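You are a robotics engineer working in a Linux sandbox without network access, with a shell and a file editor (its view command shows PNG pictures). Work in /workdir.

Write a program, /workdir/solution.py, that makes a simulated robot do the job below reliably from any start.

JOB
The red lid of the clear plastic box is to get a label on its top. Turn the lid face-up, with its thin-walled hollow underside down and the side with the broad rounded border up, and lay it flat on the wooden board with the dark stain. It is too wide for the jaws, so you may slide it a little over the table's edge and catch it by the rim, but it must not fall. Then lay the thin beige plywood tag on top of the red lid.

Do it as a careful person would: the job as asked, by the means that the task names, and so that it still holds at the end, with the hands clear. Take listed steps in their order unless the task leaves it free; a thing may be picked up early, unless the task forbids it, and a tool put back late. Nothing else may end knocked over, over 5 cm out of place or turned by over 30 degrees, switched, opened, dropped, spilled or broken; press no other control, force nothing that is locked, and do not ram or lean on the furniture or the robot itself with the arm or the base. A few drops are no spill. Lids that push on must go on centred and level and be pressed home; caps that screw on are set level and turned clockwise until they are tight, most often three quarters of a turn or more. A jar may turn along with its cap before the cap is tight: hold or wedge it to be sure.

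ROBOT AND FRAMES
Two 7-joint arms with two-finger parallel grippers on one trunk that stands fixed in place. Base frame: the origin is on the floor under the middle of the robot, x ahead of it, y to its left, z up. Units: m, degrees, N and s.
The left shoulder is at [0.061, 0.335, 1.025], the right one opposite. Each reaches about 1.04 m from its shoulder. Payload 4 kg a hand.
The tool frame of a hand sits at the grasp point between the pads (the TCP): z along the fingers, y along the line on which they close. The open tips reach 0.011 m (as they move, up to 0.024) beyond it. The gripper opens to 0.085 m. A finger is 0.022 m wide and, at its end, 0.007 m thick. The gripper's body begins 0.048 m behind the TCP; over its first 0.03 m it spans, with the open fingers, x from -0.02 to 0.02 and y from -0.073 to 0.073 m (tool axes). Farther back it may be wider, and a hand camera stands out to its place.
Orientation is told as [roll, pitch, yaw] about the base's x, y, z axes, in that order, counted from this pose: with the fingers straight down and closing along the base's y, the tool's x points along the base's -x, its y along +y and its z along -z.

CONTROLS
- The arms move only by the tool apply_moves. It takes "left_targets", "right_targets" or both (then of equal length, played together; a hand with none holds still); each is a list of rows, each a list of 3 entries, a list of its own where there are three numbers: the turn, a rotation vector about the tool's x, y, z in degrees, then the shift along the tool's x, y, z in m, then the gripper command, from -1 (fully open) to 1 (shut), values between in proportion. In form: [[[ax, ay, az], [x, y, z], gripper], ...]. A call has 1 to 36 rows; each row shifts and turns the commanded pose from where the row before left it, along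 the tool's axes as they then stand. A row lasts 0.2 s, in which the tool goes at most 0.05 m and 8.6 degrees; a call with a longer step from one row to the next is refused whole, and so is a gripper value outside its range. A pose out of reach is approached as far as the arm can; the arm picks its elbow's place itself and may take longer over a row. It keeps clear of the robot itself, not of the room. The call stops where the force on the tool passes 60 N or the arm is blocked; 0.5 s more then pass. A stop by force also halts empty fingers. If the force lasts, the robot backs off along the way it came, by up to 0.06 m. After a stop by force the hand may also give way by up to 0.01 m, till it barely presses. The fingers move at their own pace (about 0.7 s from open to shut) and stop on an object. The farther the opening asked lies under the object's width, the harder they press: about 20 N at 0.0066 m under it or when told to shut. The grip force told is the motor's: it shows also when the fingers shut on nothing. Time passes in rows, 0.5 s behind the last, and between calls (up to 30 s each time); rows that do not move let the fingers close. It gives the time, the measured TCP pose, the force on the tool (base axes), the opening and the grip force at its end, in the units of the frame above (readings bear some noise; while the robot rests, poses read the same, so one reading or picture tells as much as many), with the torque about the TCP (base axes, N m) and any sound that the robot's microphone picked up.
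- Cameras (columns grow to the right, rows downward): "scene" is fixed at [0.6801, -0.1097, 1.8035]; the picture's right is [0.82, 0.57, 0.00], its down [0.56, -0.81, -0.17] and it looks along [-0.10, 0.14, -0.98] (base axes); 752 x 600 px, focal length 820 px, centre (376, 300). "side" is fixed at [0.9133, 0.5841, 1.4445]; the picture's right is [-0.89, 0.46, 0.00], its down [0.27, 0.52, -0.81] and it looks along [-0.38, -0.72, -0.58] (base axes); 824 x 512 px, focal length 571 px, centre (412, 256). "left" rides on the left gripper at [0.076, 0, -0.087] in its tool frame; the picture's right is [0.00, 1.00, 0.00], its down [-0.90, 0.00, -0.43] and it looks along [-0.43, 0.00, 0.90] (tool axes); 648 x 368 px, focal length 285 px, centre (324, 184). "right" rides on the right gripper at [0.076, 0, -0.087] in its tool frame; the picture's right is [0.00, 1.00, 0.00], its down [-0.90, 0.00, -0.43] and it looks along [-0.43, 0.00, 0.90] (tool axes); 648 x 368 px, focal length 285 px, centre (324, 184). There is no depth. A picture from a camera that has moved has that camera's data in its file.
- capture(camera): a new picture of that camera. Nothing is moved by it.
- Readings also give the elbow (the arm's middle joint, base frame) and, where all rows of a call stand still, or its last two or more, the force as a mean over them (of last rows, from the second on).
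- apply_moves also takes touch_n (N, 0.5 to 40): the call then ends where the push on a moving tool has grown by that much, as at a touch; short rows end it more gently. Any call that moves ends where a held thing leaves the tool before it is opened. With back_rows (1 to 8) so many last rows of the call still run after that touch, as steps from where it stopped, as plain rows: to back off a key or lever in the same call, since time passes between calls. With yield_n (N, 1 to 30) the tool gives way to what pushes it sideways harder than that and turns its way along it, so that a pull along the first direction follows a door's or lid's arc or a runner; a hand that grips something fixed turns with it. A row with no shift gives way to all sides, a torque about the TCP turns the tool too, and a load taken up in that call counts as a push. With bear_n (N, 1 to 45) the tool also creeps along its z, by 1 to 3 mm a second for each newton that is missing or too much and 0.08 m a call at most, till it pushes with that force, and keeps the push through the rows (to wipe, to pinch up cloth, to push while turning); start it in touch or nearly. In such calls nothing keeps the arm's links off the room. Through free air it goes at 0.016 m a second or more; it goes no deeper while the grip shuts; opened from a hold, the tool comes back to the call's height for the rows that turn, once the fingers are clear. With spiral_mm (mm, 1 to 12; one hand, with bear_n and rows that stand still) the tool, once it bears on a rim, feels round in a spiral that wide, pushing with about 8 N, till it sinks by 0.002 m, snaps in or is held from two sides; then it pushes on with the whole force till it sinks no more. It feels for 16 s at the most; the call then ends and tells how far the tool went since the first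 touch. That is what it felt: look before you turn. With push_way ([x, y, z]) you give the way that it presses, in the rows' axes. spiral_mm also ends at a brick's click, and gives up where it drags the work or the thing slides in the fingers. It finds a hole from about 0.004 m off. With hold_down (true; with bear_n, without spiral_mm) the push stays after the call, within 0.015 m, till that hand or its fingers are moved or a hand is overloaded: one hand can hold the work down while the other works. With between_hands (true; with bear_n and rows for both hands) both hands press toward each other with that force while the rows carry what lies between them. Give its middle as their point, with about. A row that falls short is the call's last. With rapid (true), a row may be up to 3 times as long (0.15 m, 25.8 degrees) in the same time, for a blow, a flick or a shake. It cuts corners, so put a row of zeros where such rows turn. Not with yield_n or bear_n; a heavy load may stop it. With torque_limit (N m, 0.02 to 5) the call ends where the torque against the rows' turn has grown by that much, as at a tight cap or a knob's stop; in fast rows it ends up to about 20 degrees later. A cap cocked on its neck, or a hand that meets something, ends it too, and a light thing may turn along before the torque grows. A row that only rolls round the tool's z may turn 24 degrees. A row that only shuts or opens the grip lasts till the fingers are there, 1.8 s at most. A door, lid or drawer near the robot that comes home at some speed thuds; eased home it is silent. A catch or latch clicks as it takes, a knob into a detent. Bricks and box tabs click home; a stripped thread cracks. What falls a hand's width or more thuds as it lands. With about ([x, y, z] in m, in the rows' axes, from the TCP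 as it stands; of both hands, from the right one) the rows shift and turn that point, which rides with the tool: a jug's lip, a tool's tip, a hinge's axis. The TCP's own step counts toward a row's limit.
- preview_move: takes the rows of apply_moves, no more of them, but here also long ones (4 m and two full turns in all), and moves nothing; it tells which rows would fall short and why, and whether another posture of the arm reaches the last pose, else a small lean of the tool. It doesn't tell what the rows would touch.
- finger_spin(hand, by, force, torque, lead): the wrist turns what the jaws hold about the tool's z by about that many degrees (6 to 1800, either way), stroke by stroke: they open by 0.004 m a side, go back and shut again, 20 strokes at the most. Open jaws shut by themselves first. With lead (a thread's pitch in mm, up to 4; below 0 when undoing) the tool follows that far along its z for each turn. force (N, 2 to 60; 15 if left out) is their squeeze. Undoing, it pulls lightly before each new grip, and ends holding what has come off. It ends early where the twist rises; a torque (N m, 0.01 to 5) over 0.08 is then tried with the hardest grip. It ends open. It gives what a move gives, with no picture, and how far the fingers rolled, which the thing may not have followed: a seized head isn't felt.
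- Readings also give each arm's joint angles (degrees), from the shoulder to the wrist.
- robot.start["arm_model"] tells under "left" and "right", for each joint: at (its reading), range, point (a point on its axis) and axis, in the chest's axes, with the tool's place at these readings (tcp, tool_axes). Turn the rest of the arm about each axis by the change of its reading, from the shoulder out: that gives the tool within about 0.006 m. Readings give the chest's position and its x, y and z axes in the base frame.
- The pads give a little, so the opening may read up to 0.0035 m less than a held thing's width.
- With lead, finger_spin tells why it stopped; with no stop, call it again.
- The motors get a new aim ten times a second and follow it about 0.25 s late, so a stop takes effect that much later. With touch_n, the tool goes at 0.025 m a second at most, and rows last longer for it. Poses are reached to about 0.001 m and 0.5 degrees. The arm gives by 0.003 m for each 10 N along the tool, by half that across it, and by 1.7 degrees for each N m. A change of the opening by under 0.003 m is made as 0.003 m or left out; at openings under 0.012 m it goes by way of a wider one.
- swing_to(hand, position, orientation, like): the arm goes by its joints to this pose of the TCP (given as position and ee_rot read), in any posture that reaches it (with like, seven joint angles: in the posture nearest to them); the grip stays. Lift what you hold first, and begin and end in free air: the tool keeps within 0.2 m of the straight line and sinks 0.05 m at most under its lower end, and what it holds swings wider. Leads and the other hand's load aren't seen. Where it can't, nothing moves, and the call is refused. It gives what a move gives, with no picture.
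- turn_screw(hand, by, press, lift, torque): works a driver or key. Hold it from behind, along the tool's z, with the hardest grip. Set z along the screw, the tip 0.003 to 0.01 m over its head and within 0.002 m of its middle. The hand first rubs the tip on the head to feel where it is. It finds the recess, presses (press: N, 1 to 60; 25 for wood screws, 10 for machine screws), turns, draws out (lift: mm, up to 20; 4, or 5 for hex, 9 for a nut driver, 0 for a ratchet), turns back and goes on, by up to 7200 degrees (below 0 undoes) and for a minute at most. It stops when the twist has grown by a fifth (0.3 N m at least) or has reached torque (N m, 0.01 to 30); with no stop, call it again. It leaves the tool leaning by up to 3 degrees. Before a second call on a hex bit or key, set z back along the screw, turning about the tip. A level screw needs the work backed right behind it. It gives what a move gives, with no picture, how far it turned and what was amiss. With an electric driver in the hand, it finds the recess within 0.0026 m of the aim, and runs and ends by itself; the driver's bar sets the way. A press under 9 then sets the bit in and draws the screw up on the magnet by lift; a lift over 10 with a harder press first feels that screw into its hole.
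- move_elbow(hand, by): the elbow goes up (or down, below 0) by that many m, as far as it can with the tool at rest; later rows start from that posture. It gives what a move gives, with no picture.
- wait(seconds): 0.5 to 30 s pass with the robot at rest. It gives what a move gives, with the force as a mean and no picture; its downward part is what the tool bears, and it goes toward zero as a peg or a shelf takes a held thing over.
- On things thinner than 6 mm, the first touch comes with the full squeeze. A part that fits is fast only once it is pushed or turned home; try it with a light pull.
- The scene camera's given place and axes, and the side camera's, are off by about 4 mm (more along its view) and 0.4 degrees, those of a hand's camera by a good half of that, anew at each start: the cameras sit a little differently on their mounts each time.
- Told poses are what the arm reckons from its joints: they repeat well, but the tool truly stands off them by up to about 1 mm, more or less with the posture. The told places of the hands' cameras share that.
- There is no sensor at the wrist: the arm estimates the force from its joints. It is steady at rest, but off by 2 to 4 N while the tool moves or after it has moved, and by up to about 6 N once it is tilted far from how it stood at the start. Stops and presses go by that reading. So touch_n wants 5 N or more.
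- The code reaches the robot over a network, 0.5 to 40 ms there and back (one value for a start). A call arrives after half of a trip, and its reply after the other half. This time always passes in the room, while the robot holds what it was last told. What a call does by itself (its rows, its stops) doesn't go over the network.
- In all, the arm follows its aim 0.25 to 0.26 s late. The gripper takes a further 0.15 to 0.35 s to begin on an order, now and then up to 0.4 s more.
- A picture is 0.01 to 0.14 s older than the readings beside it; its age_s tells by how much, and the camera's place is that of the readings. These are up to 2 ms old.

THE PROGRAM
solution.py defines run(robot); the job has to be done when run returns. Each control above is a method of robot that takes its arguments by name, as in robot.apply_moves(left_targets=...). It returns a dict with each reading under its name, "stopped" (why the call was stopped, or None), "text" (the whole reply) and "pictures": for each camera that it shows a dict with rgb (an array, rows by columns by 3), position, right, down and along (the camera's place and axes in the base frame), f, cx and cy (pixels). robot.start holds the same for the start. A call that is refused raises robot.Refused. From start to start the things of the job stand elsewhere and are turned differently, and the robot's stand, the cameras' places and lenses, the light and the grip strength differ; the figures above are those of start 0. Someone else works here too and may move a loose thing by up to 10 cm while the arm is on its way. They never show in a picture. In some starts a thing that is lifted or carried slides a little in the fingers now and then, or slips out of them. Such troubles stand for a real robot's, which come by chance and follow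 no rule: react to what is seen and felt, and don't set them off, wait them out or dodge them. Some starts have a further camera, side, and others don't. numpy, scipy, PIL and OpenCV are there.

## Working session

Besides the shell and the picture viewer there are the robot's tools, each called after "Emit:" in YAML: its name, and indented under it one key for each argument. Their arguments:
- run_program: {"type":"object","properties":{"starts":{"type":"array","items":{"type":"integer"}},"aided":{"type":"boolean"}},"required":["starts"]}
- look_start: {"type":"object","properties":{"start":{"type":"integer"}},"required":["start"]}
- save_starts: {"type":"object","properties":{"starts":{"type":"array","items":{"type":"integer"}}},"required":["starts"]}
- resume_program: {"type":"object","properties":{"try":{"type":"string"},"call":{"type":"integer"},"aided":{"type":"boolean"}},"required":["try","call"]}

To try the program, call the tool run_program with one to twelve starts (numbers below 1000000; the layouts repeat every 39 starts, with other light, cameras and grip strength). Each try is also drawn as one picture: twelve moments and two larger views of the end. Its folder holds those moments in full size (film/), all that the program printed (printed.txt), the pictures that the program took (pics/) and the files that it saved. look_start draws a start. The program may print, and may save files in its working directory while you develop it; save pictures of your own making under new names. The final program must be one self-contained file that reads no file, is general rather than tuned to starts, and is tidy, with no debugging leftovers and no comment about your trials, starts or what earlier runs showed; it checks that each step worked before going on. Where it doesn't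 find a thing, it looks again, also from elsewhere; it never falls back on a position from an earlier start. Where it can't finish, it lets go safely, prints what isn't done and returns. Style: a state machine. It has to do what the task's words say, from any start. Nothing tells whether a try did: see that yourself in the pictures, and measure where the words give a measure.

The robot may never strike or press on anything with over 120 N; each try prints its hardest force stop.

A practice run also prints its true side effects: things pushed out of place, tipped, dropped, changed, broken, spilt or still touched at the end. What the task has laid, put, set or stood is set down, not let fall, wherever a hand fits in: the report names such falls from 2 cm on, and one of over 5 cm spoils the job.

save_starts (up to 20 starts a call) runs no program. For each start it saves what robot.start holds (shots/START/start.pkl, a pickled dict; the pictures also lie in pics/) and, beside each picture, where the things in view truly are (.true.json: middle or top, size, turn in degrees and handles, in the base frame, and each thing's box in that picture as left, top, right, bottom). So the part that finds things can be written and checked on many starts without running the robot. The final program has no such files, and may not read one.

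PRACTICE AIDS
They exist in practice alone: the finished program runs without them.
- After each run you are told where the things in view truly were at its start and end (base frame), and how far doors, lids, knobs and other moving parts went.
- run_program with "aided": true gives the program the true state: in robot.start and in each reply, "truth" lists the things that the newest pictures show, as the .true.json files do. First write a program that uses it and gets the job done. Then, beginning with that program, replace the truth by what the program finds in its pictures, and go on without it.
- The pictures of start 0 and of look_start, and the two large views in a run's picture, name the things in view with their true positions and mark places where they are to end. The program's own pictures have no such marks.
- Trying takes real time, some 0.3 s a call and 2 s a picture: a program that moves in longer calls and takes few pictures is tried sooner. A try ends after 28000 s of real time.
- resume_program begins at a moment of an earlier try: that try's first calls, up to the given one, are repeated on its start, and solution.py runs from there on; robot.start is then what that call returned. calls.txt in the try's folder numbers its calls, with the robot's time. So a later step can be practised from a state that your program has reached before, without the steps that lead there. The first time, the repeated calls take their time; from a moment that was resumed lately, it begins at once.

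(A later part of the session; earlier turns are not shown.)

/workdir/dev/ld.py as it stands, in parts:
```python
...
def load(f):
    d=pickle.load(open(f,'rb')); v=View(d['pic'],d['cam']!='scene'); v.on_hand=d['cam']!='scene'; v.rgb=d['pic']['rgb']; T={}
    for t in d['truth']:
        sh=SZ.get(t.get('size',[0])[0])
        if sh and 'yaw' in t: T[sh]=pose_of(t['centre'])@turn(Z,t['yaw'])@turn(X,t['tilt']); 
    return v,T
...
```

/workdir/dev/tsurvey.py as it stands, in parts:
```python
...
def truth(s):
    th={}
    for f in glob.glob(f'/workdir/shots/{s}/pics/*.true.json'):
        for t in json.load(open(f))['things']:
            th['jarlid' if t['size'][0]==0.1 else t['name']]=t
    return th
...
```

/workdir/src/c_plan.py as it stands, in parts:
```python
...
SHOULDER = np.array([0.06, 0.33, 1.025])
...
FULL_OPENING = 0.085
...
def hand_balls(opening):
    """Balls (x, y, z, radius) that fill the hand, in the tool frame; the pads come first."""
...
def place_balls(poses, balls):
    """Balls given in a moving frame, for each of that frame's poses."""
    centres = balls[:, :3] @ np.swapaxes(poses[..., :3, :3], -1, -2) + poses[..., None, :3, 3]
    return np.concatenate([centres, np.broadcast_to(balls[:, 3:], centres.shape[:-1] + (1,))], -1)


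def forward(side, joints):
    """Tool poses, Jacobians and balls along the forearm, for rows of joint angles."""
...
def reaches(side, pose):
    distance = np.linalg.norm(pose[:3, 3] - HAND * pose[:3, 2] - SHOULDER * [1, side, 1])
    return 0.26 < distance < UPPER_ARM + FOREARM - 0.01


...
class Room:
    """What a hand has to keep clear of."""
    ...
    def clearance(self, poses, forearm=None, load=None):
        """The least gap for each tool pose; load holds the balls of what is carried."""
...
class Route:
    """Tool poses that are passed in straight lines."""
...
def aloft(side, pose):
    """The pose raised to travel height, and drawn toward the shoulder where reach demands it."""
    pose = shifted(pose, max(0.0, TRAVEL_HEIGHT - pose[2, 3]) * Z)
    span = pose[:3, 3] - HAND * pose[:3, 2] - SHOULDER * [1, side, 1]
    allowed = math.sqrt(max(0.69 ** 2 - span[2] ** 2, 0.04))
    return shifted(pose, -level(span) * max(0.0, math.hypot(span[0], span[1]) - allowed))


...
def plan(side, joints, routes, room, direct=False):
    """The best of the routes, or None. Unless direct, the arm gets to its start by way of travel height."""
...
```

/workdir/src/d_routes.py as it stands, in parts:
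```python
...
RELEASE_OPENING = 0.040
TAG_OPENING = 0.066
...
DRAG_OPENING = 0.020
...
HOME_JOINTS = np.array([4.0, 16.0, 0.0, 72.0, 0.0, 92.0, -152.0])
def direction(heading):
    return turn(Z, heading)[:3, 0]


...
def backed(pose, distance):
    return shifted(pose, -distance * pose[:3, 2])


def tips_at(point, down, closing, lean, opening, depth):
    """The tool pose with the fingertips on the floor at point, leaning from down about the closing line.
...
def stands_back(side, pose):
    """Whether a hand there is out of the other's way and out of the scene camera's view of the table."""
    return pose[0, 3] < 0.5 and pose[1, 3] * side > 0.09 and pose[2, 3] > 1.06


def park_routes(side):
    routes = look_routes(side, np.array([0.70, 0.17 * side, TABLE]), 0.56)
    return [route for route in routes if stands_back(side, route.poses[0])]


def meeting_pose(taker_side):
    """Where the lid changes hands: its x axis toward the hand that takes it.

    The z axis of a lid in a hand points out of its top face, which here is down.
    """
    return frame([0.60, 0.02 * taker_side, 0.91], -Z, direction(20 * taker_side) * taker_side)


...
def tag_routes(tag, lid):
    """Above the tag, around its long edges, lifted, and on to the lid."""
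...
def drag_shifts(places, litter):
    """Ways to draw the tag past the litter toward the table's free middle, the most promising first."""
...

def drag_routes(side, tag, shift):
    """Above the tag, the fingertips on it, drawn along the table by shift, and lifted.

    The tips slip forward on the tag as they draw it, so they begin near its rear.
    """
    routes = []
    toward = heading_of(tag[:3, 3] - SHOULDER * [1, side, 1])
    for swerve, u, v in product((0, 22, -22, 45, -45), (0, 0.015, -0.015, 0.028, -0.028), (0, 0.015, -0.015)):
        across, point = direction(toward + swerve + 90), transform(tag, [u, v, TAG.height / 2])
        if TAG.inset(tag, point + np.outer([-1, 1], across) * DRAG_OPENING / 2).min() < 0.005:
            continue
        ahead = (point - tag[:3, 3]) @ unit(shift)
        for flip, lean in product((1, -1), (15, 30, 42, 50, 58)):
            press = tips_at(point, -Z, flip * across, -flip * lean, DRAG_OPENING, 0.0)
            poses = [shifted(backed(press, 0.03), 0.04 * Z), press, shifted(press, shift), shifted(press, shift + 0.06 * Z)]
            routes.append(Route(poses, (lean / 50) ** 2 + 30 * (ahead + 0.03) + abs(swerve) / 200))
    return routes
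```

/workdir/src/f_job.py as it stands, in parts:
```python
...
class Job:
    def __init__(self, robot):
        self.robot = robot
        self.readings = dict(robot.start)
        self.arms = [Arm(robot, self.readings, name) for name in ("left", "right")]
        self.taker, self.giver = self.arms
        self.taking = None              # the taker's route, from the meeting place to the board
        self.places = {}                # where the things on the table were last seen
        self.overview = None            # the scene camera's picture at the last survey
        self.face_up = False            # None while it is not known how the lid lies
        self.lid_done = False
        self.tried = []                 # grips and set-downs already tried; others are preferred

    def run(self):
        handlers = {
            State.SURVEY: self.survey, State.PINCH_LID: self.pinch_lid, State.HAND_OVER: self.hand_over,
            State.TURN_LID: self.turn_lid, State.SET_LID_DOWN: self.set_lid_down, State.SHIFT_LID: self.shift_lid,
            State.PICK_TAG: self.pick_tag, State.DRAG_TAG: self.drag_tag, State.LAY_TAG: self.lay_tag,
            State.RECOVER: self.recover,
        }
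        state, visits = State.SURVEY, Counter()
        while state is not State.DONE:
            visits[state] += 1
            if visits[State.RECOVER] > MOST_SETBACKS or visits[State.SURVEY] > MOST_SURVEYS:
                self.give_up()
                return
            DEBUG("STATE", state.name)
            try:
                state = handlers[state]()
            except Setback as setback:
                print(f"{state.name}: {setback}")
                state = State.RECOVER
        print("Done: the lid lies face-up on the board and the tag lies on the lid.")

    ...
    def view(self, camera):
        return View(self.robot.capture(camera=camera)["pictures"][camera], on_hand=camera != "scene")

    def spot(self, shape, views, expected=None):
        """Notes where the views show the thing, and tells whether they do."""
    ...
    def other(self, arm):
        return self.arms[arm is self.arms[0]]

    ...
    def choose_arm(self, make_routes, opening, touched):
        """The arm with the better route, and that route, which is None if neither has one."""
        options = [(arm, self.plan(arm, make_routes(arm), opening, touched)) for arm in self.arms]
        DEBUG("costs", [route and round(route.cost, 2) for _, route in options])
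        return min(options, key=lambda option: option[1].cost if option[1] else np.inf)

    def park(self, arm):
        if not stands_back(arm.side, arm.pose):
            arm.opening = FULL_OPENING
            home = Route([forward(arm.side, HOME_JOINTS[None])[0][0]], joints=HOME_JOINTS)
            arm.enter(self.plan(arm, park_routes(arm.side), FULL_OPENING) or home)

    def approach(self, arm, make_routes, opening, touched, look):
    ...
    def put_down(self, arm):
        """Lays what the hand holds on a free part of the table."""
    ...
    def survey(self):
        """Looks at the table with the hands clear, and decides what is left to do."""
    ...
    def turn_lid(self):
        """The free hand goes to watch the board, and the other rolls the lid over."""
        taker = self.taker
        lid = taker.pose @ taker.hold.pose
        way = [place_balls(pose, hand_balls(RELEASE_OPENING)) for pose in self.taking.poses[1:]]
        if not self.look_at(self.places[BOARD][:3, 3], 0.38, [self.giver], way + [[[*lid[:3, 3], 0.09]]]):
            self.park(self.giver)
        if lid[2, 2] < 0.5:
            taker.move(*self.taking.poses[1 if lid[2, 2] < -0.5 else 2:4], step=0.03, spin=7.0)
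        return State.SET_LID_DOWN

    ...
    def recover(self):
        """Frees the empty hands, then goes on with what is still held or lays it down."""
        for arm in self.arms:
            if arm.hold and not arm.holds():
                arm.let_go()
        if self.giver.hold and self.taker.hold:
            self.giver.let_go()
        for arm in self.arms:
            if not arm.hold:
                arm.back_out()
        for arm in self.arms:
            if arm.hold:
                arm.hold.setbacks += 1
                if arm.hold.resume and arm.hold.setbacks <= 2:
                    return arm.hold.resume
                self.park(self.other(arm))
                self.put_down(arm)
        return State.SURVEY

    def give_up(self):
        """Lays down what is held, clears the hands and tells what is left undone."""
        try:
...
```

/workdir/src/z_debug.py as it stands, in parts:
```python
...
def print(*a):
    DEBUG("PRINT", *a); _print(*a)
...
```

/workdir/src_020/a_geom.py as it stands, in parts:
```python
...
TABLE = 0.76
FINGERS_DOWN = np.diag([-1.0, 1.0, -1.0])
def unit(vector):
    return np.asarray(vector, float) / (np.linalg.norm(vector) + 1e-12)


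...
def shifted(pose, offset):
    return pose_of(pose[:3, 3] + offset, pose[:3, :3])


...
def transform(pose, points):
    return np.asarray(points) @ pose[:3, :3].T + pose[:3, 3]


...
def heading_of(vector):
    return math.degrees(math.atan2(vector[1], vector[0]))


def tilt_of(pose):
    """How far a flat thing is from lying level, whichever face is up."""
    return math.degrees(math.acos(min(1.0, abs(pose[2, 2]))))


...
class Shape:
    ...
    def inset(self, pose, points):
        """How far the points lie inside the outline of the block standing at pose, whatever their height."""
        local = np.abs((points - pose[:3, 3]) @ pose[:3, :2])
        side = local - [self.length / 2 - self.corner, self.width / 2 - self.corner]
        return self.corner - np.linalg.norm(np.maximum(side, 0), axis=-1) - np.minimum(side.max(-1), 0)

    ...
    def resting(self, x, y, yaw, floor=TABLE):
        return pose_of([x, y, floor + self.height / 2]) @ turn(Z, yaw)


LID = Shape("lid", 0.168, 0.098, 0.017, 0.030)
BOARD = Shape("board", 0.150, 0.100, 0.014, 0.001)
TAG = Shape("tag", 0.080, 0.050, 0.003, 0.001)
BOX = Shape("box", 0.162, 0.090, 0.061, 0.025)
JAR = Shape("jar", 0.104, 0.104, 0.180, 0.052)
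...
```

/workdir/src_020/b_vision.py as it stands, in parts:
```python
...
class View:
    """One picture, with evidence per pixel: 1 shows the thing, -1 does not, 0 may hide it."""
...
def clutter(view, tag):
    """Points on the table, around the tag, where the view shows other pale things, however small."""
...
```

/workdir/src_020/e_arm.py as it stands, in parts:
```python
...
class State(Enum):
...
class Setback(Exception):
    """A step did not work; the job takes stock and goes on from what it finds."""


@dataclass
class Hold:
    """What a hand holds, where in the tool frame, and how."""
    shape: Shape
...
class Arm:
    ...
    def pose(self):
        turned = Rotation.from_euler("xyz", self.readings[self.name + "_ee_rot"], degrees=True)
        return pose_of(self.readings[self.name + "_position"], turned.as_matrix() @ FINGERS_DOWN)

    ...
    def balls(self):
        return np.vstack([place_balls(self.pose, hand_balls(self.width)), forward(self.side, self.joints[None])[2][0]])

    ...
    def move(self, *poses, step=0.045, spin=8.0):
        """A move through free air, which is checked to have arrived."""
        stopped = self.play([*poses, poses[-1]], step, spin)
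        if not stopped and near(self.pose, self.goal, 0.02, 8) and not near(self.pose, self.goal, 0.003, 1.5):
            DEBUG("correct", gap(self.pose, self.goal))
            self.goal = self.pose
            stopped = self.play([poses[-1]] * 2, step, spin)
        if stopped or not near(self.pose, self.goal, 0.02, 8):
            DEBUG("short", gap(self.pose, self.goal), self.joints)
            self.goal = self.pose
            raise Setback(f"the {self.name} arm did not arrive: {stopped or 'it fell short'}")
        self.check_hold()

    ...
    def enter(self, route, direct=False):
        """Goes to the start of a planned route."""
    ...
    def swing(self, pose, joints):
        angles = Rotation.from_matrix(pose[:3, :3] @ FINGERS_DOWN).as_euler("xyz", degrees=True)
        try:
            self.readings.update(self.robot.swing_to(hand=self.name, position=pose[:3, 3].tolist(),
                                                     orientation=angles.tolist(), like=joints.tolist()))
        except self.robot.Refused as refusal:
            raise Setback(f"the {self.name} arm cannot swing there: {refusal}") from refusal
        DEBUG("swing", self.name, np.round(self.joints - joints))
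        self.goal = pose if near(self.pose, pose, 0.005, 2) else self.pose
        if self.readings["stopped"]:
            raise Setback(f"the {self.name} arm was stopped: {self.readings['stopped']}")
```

```bash
cd /workdir; cat > dev/mock.py <<'EOF'
import sys,pickle,json,glob,time
exec(''.join(open(f).read() for f in sorted(glob.glob('/workdir/src/[a-f]_*.py'))))
def DEBUG(*a): pass
np.set_printoptions(precision=3,suppress=True,linewidth=200)
class R:
    def __init__(s):
        s.start={}
        for n,side in(('left',1),('right',-1)):
            j=HOME_JOINTS.copy(); p=forward(side,j[None])[0][0]
            s.start[n+'_position']=p[:3,3]; s.start[n+'_ee_rot']=Rotation.from_matrix(p[:3,:3]@FINGERS_DOWN).as_euler('xyz',degrees=True)
            s.start[n+'_joint angles']=j; s.start[n+'_width']=0.085
EOF
cat > dev/t14.py <<'EOF'
exec(open('/workdir/dev/mock.py').read())
j=Job(R()); print([a.pose[:3,3] for a in j.arms])
j.places={JAR:JAR.resting(.865,-.1,0),BOARD:BOARD.resting(.61,.136,116),LID:LID.resting(.61,.133,89,TABLE+.014),TAG:TAG.resting(.9932,-.0398,83.8)}
d=pickle.load(open('runs/022_start50/cap016.pkl','rb')); v=View(d['pic'],False)
tag=j.places[TAG]; lit=clutter(v,tag); sh=drag_shifts(j.places,lit); print(len(sh)); print(np.array(sh[:12]))
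for shift in sh[:3]:
    for arm in j.arms:
        rs=drag_routes(arm.side,tag,shift)
        ok=[r for r in rs if all(reaches(arm.side,p) for p in r.poses)]
        room=Room(j.places,j.other(arm).balls(),DRAG_OPENING,(TAG,))
        g=[room.clearance(np.array(r.poses)) for r in ok]
        print(arm.name,len(rs),len(ok),max([x.min() for x in g],default=None), j.plan(arm,rs,DRAG_OPENING,(TAG,)) is not None)
        if g: print('   ',max(g,key=lambda x:x.min()))
EOF
python dev/t14.py; python - <<'EOF'
import pickle
d=pickle.load(open('/workdir/shots/0/start.pkl','rb'))
for j in d['arm_model']['left']['joints'] if 'joints' in d['arm_model']['left'] else d['arm_model']['left'].items(): print(j)
EOF
```

```text
[array([0.489, 0.299, 1.131]), array([ 0.489, -0.299,  1.131])]
60
[[-0.071  0.071  0.   ]
 [-0.03   0.052  0.   ]
 [-0.016  0.058  0.   ]
 [-0.05   0.087  0.   ]
 [ 0.     0.14   0.   ]
 [ 0.     0.1    0.   ]
 [ 0.     0.06   0.   ]
 [-0.042  0.042  0.   ]
 [ 0.016  0.058  0.   ]
 [ 0.026  0.097  0.   ]
 [ 0.036  0.135  0.   ]
 [ 0.03   0.052  0.   ]]
left 350 6 -0.01136008870451281 False
    [-0.011 -0.011  0.016  0.056]
right 350 32 -0.041849288710527593 False
    [-0.042 -0.038 -0.017 -0.002]
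left 350 6 -0.01136008870451281 False
    [-0.011 -0.011  0.016  0.032]
right 350 32 -0.041849288710527593 False
    [-0.042 -0.038 -0.017 -0.017]
left 350 6 -0.01136008870451281 False
    [-0.011 -0.011  0.016  0.039]
right 350 22 -0.05554951956844849 False
    [-0.056 -0.052 -0.017  0.005]
('at', [8.28, 18.07, -28.43, 71.73, 8.53, 92.14, 144.85])
('range', [[-175.0, 175.0], [-126.0, 126.0], [-175.0, 175.0], [2.0, 145.0], [-175.0, 175.0], [-117.0, 117.0], [-175.0, 175.0]])
('point', [[0.06, 0.33, -0.1284], [0.0608, 0.3353, 0.0], [0.1263, 0.3322, 0.2], [0.1872, 0.3177, 0.4009], [0.3538, 0.1926, 0.41], [0.4402, 0.1315, 0.4142], [0.4404, 0.1312, 0.2467]])
('axis', [[0.0, 0.0, -1.0], [0.1439, 0.9896, 0.0], [0.307, -0.0446, 0.9507], [0.5745, 0.8051, -0.1477], [0.8168, -0.5757, 0.039], [0.5761, 0.8174, 0.0005], [0.0018, -0.0006, -1.0]])
('slides', [False, False, False, False, False, False, False])
('tcp', [0.4406, 0.1311, 0.1047])
('tool_axes', [[-1.0, 0.0005, -0.0018], [0.0005, 1.0, -0.0006], [0.0018, -0.0006, -1.0]])
```

```bash
cd /workdir; nproc; ls shots/0 shots/0/pics; python - <<'EOF'
import json,glob,numpy as np
for s in range(39):
    T={}
    for f in glob.glob(f'shots/{s}/pics/*.true.json'):
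        d=json.load(open(f)); d=d['things'] if isinstance(d,dict) else d
        for t in d:
            if 'centre' in t: T[t['name']+('J' if t['name']=='lid' and t['centre'][2]>0.9 else '')]=t
    g=T['plywood tag']; c=np.array(g['centre'])
    print(s,c[:2],g.get('yaw'),'dL %.3f dR %.3f'%(np.linalg.norm(c-[.061,.335,1.025]),np.linalg.norm(c-[.061,-.335,1.025])), T.get('glass storage jar',{}).get('centre'), T['lid']['centre'][:2], T['brown wooden board']['centre'][:2])
EOF
```

```text
2
shots/0:
pics
start.pkl

shots/0/pics:
000_left.json
000_left.png
000_left.true.json
000_right.json
000_right.png
000_right.true.json
000_scene.json
000_scene.png
000_scene.true.json
000_side.json
000_side.png
000_side.true.json
0 [0.764 0.102] 103.0 dL 0.786 dR 0.869 None [0.754, -0.069] [0.632, -0.044]
1 [0.643 0.009] -49.0 dL 0.717 dR 0.726 None [0.703, -0.1] [0.488, 0.265]
2 [0.77  0.093] 139.0 dL 0.794 dR 0.869 None [0.753, -0.1] [0.508, 0.165]
3 [ 0.709 -0.006] -44.0 dL 0.778 dR 0.773 None [0.736, -0.115] [0.588, 0.042]
4 [0.723 0.049] -41.0 dL 0.768 dR 0.810 None [0.753, -0.15] [0.596, 0.243]
5 [0.846 0.068] 62.0 dL 0.870 dR 0.921 None [0.803, -0.1] [0.647, -0.081]
6 [0.938 0.019] 68.0 dL 0.969 dR 0.982 None [0.803, -0.099] [0.64, -0.114]
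7 [0.85  0.074] -49.0 dL 0.872 dR 0.927 None [0.803, -0.1] [0.54, 0.065]
8 [ 0.755 -0.01 ] -131.0 dL 0.819 dR 0.811 None [0.784, -0.099] [0.552, 0.082]
9 [0.824 0.059] 142.0 dL 0.853 dR 0.898 None [0.803, -0.1] [0.633, 0.154]
10 [ 0.688 -0.168] 10.0 dL 0.846 dR 0.701 None [0.754, -0.109] [0.603, 0.143]
11 [0.914 0.03 ] -97.0 dL 0.944 dR 0.965 None [0.753, -0.1] [0.608, 0.136]
12 [ 0.856 -0.051] 5.0 dL 0.922 dR 0.885 None [0.803, -0.15] [0.632, -0.042]
13 [0.817 0.068] -67.0 dL 0.844 dR 0.896 None [0.753, -0.1] [0.509, 0.247]
14 [0.808 0.047] -62.0 dL 0.843 dR 0.880 None [0.812, -0.152] [0.571, 0.022]
15 [ 0.761 -0.112] -102.0 dL 0.871 dR 0.781 None [0.805, -0.051] [0.623, 0.069]
16 [ 0.786 -0.002] -30.0 dL 0.842 dR 0.840 None [0.703, -0.15] [0.515, 0.305]
17 [0.758 0.08 ] 168.0 dL 0.788 dR 0.853 None [0.803, -0.05] [0.58, 0.099]
18 [0.643 0.034] -96.0 dL 0.706 dR 0.738 None [0.703, -0.1] [0.534, -0.005]
19 [0.781 0.066] 88.0 dL 0.813 dR 0.865 None [0.753, -0.099] [0.589, 0.33]
20 [0.689 0.068] 44.0 dL 0.732 dR 0.792 None [0.703, -0.099] [0.492, -0.07]
21 [0.771 0.096] -92.0 dL 0.794 dR 0.872 None [0.803, -0.1] [0.615, 0.195]
22 [ 0.687 -0.073] -4.0 dL 0.792 dR 0.728 None [0.752, -0.103] [0.589, 0.281]
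23 [0.733 0.063] 178.0 dL 0.772 dR 0.824 None [0.753, -0.1] [0.482, 0.045]
24 [0.859 0.092] -23.0 dL 0.875 dR 0.943 None [0.803, -0.049] [0.564, 0.269]
25 [0.799 0.13 ] -5.0 dL 0.810 dR 0.911 None [0.753, -0.05] [0.689, -0.098]
26 [0.933 0.011] -83.0 dL 0.967 dR 0.975 None [0.753, -0.099] [0.614, 0.094]
27 [ 0.754 -0.057] -79.0 dL 0.839 dR 0.792 None [0.802, -0.151] [0.623, 0.162]
28 [0.851 0.041] -155.0 dL 0.883 dR 0.914 None [0.8, -0.102] [0.701, -0.073]
29 [0.76  0.135] 117.0 dL 0.773 dR 0.883 None [0.753, -0.05] [0.567, 0.077]
30 [0.682 0.092] 168.0 dL 0.717 dR 0.799 None [0.703, -0.1] [0.531, 0.2]
31 [0.859 0.128] -95.0 dL 0.866 dR 0.960 None [0.753, -0.15] [0.598, 0.168]
32 [0.799 0.029] -22.0 dL 0.841 dR 0.864 None [0.804, -0.15] [0.711, -0.109]
33 [0.863 0.022] 57.0 dL 0.900 dR 0.917 None [0.753, -0.099] [0.568, -0.019]
34 [0.835 0.016] -146.0 dL 0.878 dR 0.890 None [0.804, -0.101] [0.587, 0.231]
35 [0.791 0.059] -34.0 dL 0.824 dR 0.871 None [0.753, -0.1] [0.493, -0.16]
36 [ 0.832 -0.03 ] -145.0 dL 0.893 dR 0.870 None [0.703, -0.149] [0.536, 0.116]
37 [ 0.663 -0.041] -81.0 dL 0.757 dR 0.720 None [0.709, -0.05] [0.439, 0.172]
38 [0.904 0.067] 174.0 dL 0.923 dR 0.971 None [0.753, -0.05] [0.556, 0.275]
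```

```bash
cd /workdir; sed -n 1,30p dev/tsurvey.py; cat > dev/mkplaces.py <<'EOF'
exec(open('/workdir/dev/tsurvey.py').read().split("if __name__")[0])
out={}
for s in range(39):
    j=Job(R(s)); j.survey(); V=[j.view(c) for c in('scene','left','right')]; j.spot(TAG,V)
    out[s]=({k.name:v for k,v in j.places.items()}, clutter(j.overview,j.places[TAG]))
pickle.dump(out,open('/workdir/dev/places.pkl','wb'))
EOF
time python dev/mkplaces.py
```

```text
import sys,pickle,json,glob,time
exec(''.join(open(f).read() for f in sorted(glob.glob('/workdir/src/[a-f]_*.py'))))
LOG=[]
def DEBUG(*a): LOG.append(a)
np.set_printoptions(precision=3,suppress=True,linewidth=200)
def truth(s):
    th={}
    for f in glob.glob(f'/workdir/shots/{s}/pics/*.true.json'):
        for t in json.load(open(f))['things']:
            th['jarlid' if t['size'][0]==0.1 else t['name']]=t
    return th
NM={LID:'lid',BOARD:'brown wooden board',TAG:'plywood tag',BOX:'lidded box',JAR:'jarlid'}
class R:
    def __init__(s,n): s.start=pickle.load(open(f'/workdir/shots/{n}/start.pkl','rb'))
    def capture(s,camera): return s.start
if __name__=='__main__':
  for s in (map(int,sys.argv[1:]) if sys.argv[1:] else range(39)):
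    th=truth(s); j=Job(R(s)); t0=time.time(); LOG.clear()
    try: st=j.survey().name
    except Exception as e: st=repr(e)
    out='%2d %s'%(s,st)
    for sh in (LID,BOARD,BOX,JAR):
        p=j.places.get(sh); t=th.get(NM[sh])
        out+=' | '+sh.name
        if p is None: out+=' NONE'; continue
        if t: out+=' e%2.0f z%3.0f y%3.0f'%(1000*np.hypot(*(p[:2,3]-t['centre'][:2])),1000*(p[2,3]-t['centre'][2]),(heading_of(p[:3,0])-t['yaw']+90)%180-90)
        else: out+=' (%.2f %.2f)'%tuple(p[:2,3])
        if sh is LID: out+=' t%4.1f/%s'%(tilt_of(p),180-t['tilt'])
    print(out,'%.1fs'%(time.time()-t0))
    if sys.argv[1:]:Traceback (most recent call last):
  File "/workdir/dev/mkplaces.py", line 5, in <module>
    out[s]=({k.name:v for k,v in j.places.items()}, clutter(j.overview,j.places[TAG]))
                                                                       ~~~~~~~~^^^^^
KeyError: Shape(name='tag', length=0.08, width=0.05, height=0.003, corner=0.001)

real	0m10.018s
user	0m9.889s
sys	0m0.359s
```

```bash
cd /workdir; cat > dev/mkplaces.py <<'EOF'
exec(open('/workdir/dev/tsurvey.py').read().split("if __name__")[0])
out={}
for s in range(39):
    j=Job(R(s)); j.survey(); t=truth(s)['plywood tag']; j.places[TAG]=TAG.resting(*t['centre'][:2],t['yaw'])
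    out[s]=({k.name:v for k,v in j.places.items()}, clutter(j.overview,j.places[TAG]))
pickle.dump(out,open('/workdir/dev/places.pkl','wb'))
EOF
python dev/mkplaces.py
cat > dev/t15.py <<'EOF'
exec(open('/workdir/dev/mock.py').read())
P=pickle.load(open('/workdir/dev/places.pkl','rb')); S={k.name:k for k in(LID,BOARD,TAG,BOX,JAR)}
def case(a):
    s,h,d=a
    j=Job(R()); j.places={S[k]:v for k,v in P[s][0].items()}; b=j.places[BOARD]; lit=P[s][1]
    j.places[LID]=LID.resting(*b[:2,3],heading_of(b[:3,0])+25,TABLE+0.014)
    tag=j.places[TAG]=shifted(j.places[TAG],d*direction(h))
    rim=transform(tag,TAG.rim())
    if max(k.inset(p,rim).max() for k,p in j.places.items() if k is not TAG)>-0.005: return None
    if len(lit) and (TAG.inset(tag,lit)>0).sum()>6: return None
    t0=time.time()
    arm,route=j.choose_arm(lambda _:tag_routes(tag,j.places[LID]),TAG_OPENING,(TAG,LID))
    res='pick %.1f'%route.cost if route and route.cost<3.2 else 'NONE' if not route else 'NONE(p%.1f)'%route.cost
    if not res.startswith('pick'):
        for shift in drag_shifts(j.places,lit)[:8]:
            arm,route=j.choose_arm(lambda arm: drag_routes(arm.side,tag,shift),DRAG_OPENING,(TAG,))
            if route: res='drag %s %.1f lean %d'%(arm.name,route.cost,round(tilt_of(route.poses[1]))); break
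    dist=min(np.linalg.norm(tag[:3,3]-SHOULDER*[1,k,1]) for k in(1,-1))
    return '%2d h%3d d%.2f %s reach %.3f %s  %.1fs'%(s,h,d,tag[:2,3],dist,res,time.time()-t0)
if __name__=='__main__':
    from multiprocessing import Pool
    L=[int(x) for x in sys.argv[1].split(',')]
    with Pool(2) as p:
        for r in p.imap(case,[(s,h,d) for s in L for h in range(0,360,45) for d in(0.06,0.10)]):
            if r: print(r,flush=True)
EOF
export OMP_NUM_THREADS=1 OPENBLAS_NUM_THREADS=1; time python dev/t15.py 6,11,26,38,33,12,36,28,34,5,7,24,31 > v/t15.txt; grep -c . v/t15.txt; grep -c pick v/t15.txt; grep NONE v/t15.txt
```

```text
121
64
 6 h  0 d0.10 [1.038 0.019] reach 1.060 NONE  0.6s
 6 h315 d0.10 [ 1.009 -0.052] reach 1.023 NONE  0.6s
11 h315 d0.10 [ 0.985 -0.041] reach 1.004 NONE  0.6s
26 h  0 d0.10 [1.033 0.011] reach 1.057 NONE  0.6s
26 h315 d0.10 [ 1.004 -0.06 ] reach 1.016 NONE  0.6s
38 h315 d0.10 [ 0.975 -0.004] reach 1.006 NONE  0.5s
real	0m38.543s
user	1m15.753s
sys	0m0.322s
```

```bash
cd /workdir; python - <<'EOF'
p='src/d_routes.py'; s=open(p).read()
a=s.index('def drag_routes')
s=s[:a]+'''def drag_routes(side, tag, shift):
    """Above the tag, the fingertips on it, drawn along the table by shift, and lifted.

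    The tips slip forward on the tag as they draw it, so they begin near its rear. At a pinch one tip will do.
    """
    routes = []
    toward = heading_of(tag[:3, 3] - SHOULDER * [1, side, 1])
    for swerve, u, v in product((0, 12, -12, 25, -25, 45, -45), np.linspace(-0.045, 0.045, 7), np.linspace(-0.034, 0.034, 5)):
        across, point = direction(toward + swerve + 90), transform(tag, [u, v, TAG.height / 2])
        tips_on = np.sum(TAG.inset(tag, point + np.outer([-1, 1], across) * (DRAG_OPENING / 2 + 0.002)) > 0.005)
        ahead = (point - tag[:3, 3]) @ unit(shift)
        for flip, lean in product((1, -1), (15, 30, 42, 50, 56, 61)) if tips_on else ():
            press = tips_at(point, -Z, flip * across, -flip * lean, DRAG_OPENING, 0.0)
            poses = [shifted(backed(press, 0.03), 0.04 * Z), press, shifted(press, shift), shifted(press, shift + 0.06 * Z)]
            routes.append(Route(poses, (lean / 50) ** 2 + 30 * (ahead + 0.03) + abs(swerve) / 200 + 1.5 * (2 - tips_on)))
    return routes
'''
open(p,'w').write(s)
EOF
export OMP_NUM_THREADS=1 OPENBLAS_NUM_THREADS=1; time python dev/t15.py 6,11,26,38 > v/t15b.txt; grep -v pick v/t15b.txt
```

```text
 6 h  0 d0.06 [0.998 0.019] reach 1.023 drag left 2.7 lean 56  0.8s
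 6 h  0 d0.10 [1.038 0.019] reach 1.060 NONE  1.7s
 6 h135 d0.06 [0.896 0.061] reach 0.916 drag left 1.0 lean 42  0.9s
 6 h135 d0.10 [0.867 0.09 ] reach 0.883 drag left 0.7 lean 30  1.1s
 6 h180 d0.06 [0.878 0.019] reach 0.914 drag left 1.0 lean 42  0.9s
 6 h180 d0.10 [0.838 0.019] reach 0.878 drag left 0.7 lean 30  1.0s
 6 h315 d0.06 [ 0.98  -0.023] reach 1.005 drag left 3.4 lean 56  0.7s
 6 h315 d0.10 [ 1.009 -0.052] reach 1.023 NONE  1.8s
11 h  0 d0.06 [0.974 0.03 ] reach 0.997 drag left 1.9 lean 56  0.7s
11 h  0 d0.10 [1.014 0.03 ] reach 1.034 drag left 3.4 lean 56  0.6s
11 h 45 d0.10 [0.985 0.101] reach 0.988 drag left 1.5 lean 50  0.6s
11 h135 d0.10 [0.843 0.101] reach 0.858 drag left 0.6 lean 30  0.9s
11 h180 d0.06 [0.854 0.03 ] reach 0.889 drag left 0.8 lean 30  1.0s
11 h180 d0.10 [0.814 0.03 ] reach 0.853 drag left 0.8 lean 30  1.0s
11 h315 d0.06 [ 0.956 -0.012] reach 0.987 drag left 2.8 lean 56  0.8s
11 h315 d0.10 [ 0.985 -0.041] reach 1.004 drag left 5.2 lean 61  0.5s
26 h  0 d0.06 [0.993 0.011] reach 1.021 drag left 3.0 lean 56  0.9s
26 h  0 d0.10 [1.033 0.011] reach 1.057 drag left 6.7 lean 61  0.5s
26 h 45 d0.06 [0.975 0.053] reach 0.992 drag left 1.7 lean 56  0.8s
26 h 45 d0.10 [1.004 0.082] reach 1.011 drag left 1.9 lean 56  0.7s
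26 h135 d0.06 [0.891 0.053] reach 0.914 drag left 1.1 lean 42  0.9s
26 h135 d0.10 [0.862 0.082] reach 0.880 drag left 0.7 lean 30  0.9s
26 h180 d0.06 [0.873 0.011] reach 0.912 drag left 1.6 lean 42  0.9s
26 h180 d0.10 [0.833 0.011] reach 0.877 drag left 1.0 lean 30  0.9s
26 h315 d0.06 [ 0.975 -0.031] reach 0.998 drag left 4.2 lean 61  0.6s
26 h315 d0.10 [ 1.004 -0.06 ] reach 1.016 drag left 7.7 lean 61  0.5s
38 h  0 d0.06 [0.964 0.067] reach 0.978 drag left 1.3 lean 56  1.1s
38 h  0 d0.10 [1.004 0.067] reach 1.015 drag left 2.6 lean 56  0.8s
38 h315 d0.06 [0.946 0.025] reach 0.974 drag left 3.1 lean 56  0.7s
38 h315 d0.10 [ 0.975 -0.004] reach 1.006 drag left 6.6 lean 61  0.5s
real	0m15.216s
user	0m29.587s
sys	0m0.304s
```

```bash
cd /workdir; python - <<'EOF'
p='src/e_arm.py'; s=open(p).read()
s=s.replace('''    """A step did not work; the job takes stock and goes on from what it finds."""
''','''    """A step did not work; the job takes stock and goes on from what it finds."""

    def __init__(self, reason, stalled=None):
        super().__init__(reason)
        self.stalled = stalled      # the arm that did not get through, if that was the trouble
''')
s=s.replace('''did not arrive: {stopped or 'it fell short'}")''','''did not arrive: {stopped or 'it fell short'}", self)''')
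s=s.replace('''cannot swing there: {refusal}") from''','''cannot swing there: {refusal}", self) from''')
s=s.replace('''was stopped: {self.readings['stopped']}")''','''was stopped: {self.readings['stopped']}", self)''')
open(p,'w').write(s)
p='src/d_routes.py'; s=open(p).read()
s=s.replace('''def meeting_pose(''','''def home_route(side):
    return Route([forward(side, HOME_JOINTS[None])[0][0]], joints=HOME_JOINTS)


def meeting_pose(''')
open(p,'w').write(s)
p='src/f_job.py'; s=open(p).read()
s=s.replace('''        if not stands_back(arm.side, arm.pose):
            arm.opening = FULL_OPENING
            home = Route([forward(arm.side, HOME_JOINTS[None])[0][0]], joints=HOME_JOINTS)
            arm.enter(self.plan(arm, park_routes(arm.side), FULL_OPENING) or home)
''','''        if stands_back(arm.side, arm.pose):
            return
        arm.opening = FULL_OPENING
        route = self.plan(arm, park_routes(arm.side), FULL_OPENING)
        if route:
            arm.enter(route)
        else:
            self.send_home(arm)

    def send_home(self, last):
        """Takes the empty hands far apart; the other arm goes first, since it may bar the last one's way."""
        for arm in (self.other(last), last):
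            if not arm.hold:
                arm.enter(home_route(arm.side))
''')
s=s.replace('''        self.tried = []                 # grips and set-downs already tried; others are preferred
''','''        self.tried = []                 # grips and set-downs already tried; others are preferred
        self.stalled = None             # the arm that did not get through at the last setback
''')
s=s.replace('''                state = State.RECOVER
''','''                state, self.stalled = State.RECOVER, setback.stalled
''')
s=s.replace('''                self.put_down(arm)
        return State.SURVEY
''','''                self.put_down(arm)
        if self.stalled:
            self.send_home(self.stalled)
        return State.SURVEY
''')
s=s.replace('''        way = [place_balls(pose, hand_balls(RELEASE_OPENING)) for pose in self.taking.poses[1:]]
''','''        poses = [*self.taking.poses[1:], aloft(taker.side, self.taking.poses[-1])]
        way = [place_balls(pose, hand_balls(RELEASE_OPENING)) for pose in poses]
''')
open(p,'w').write(s)
EOF
sh build.sh
```

```text
(no output)
```

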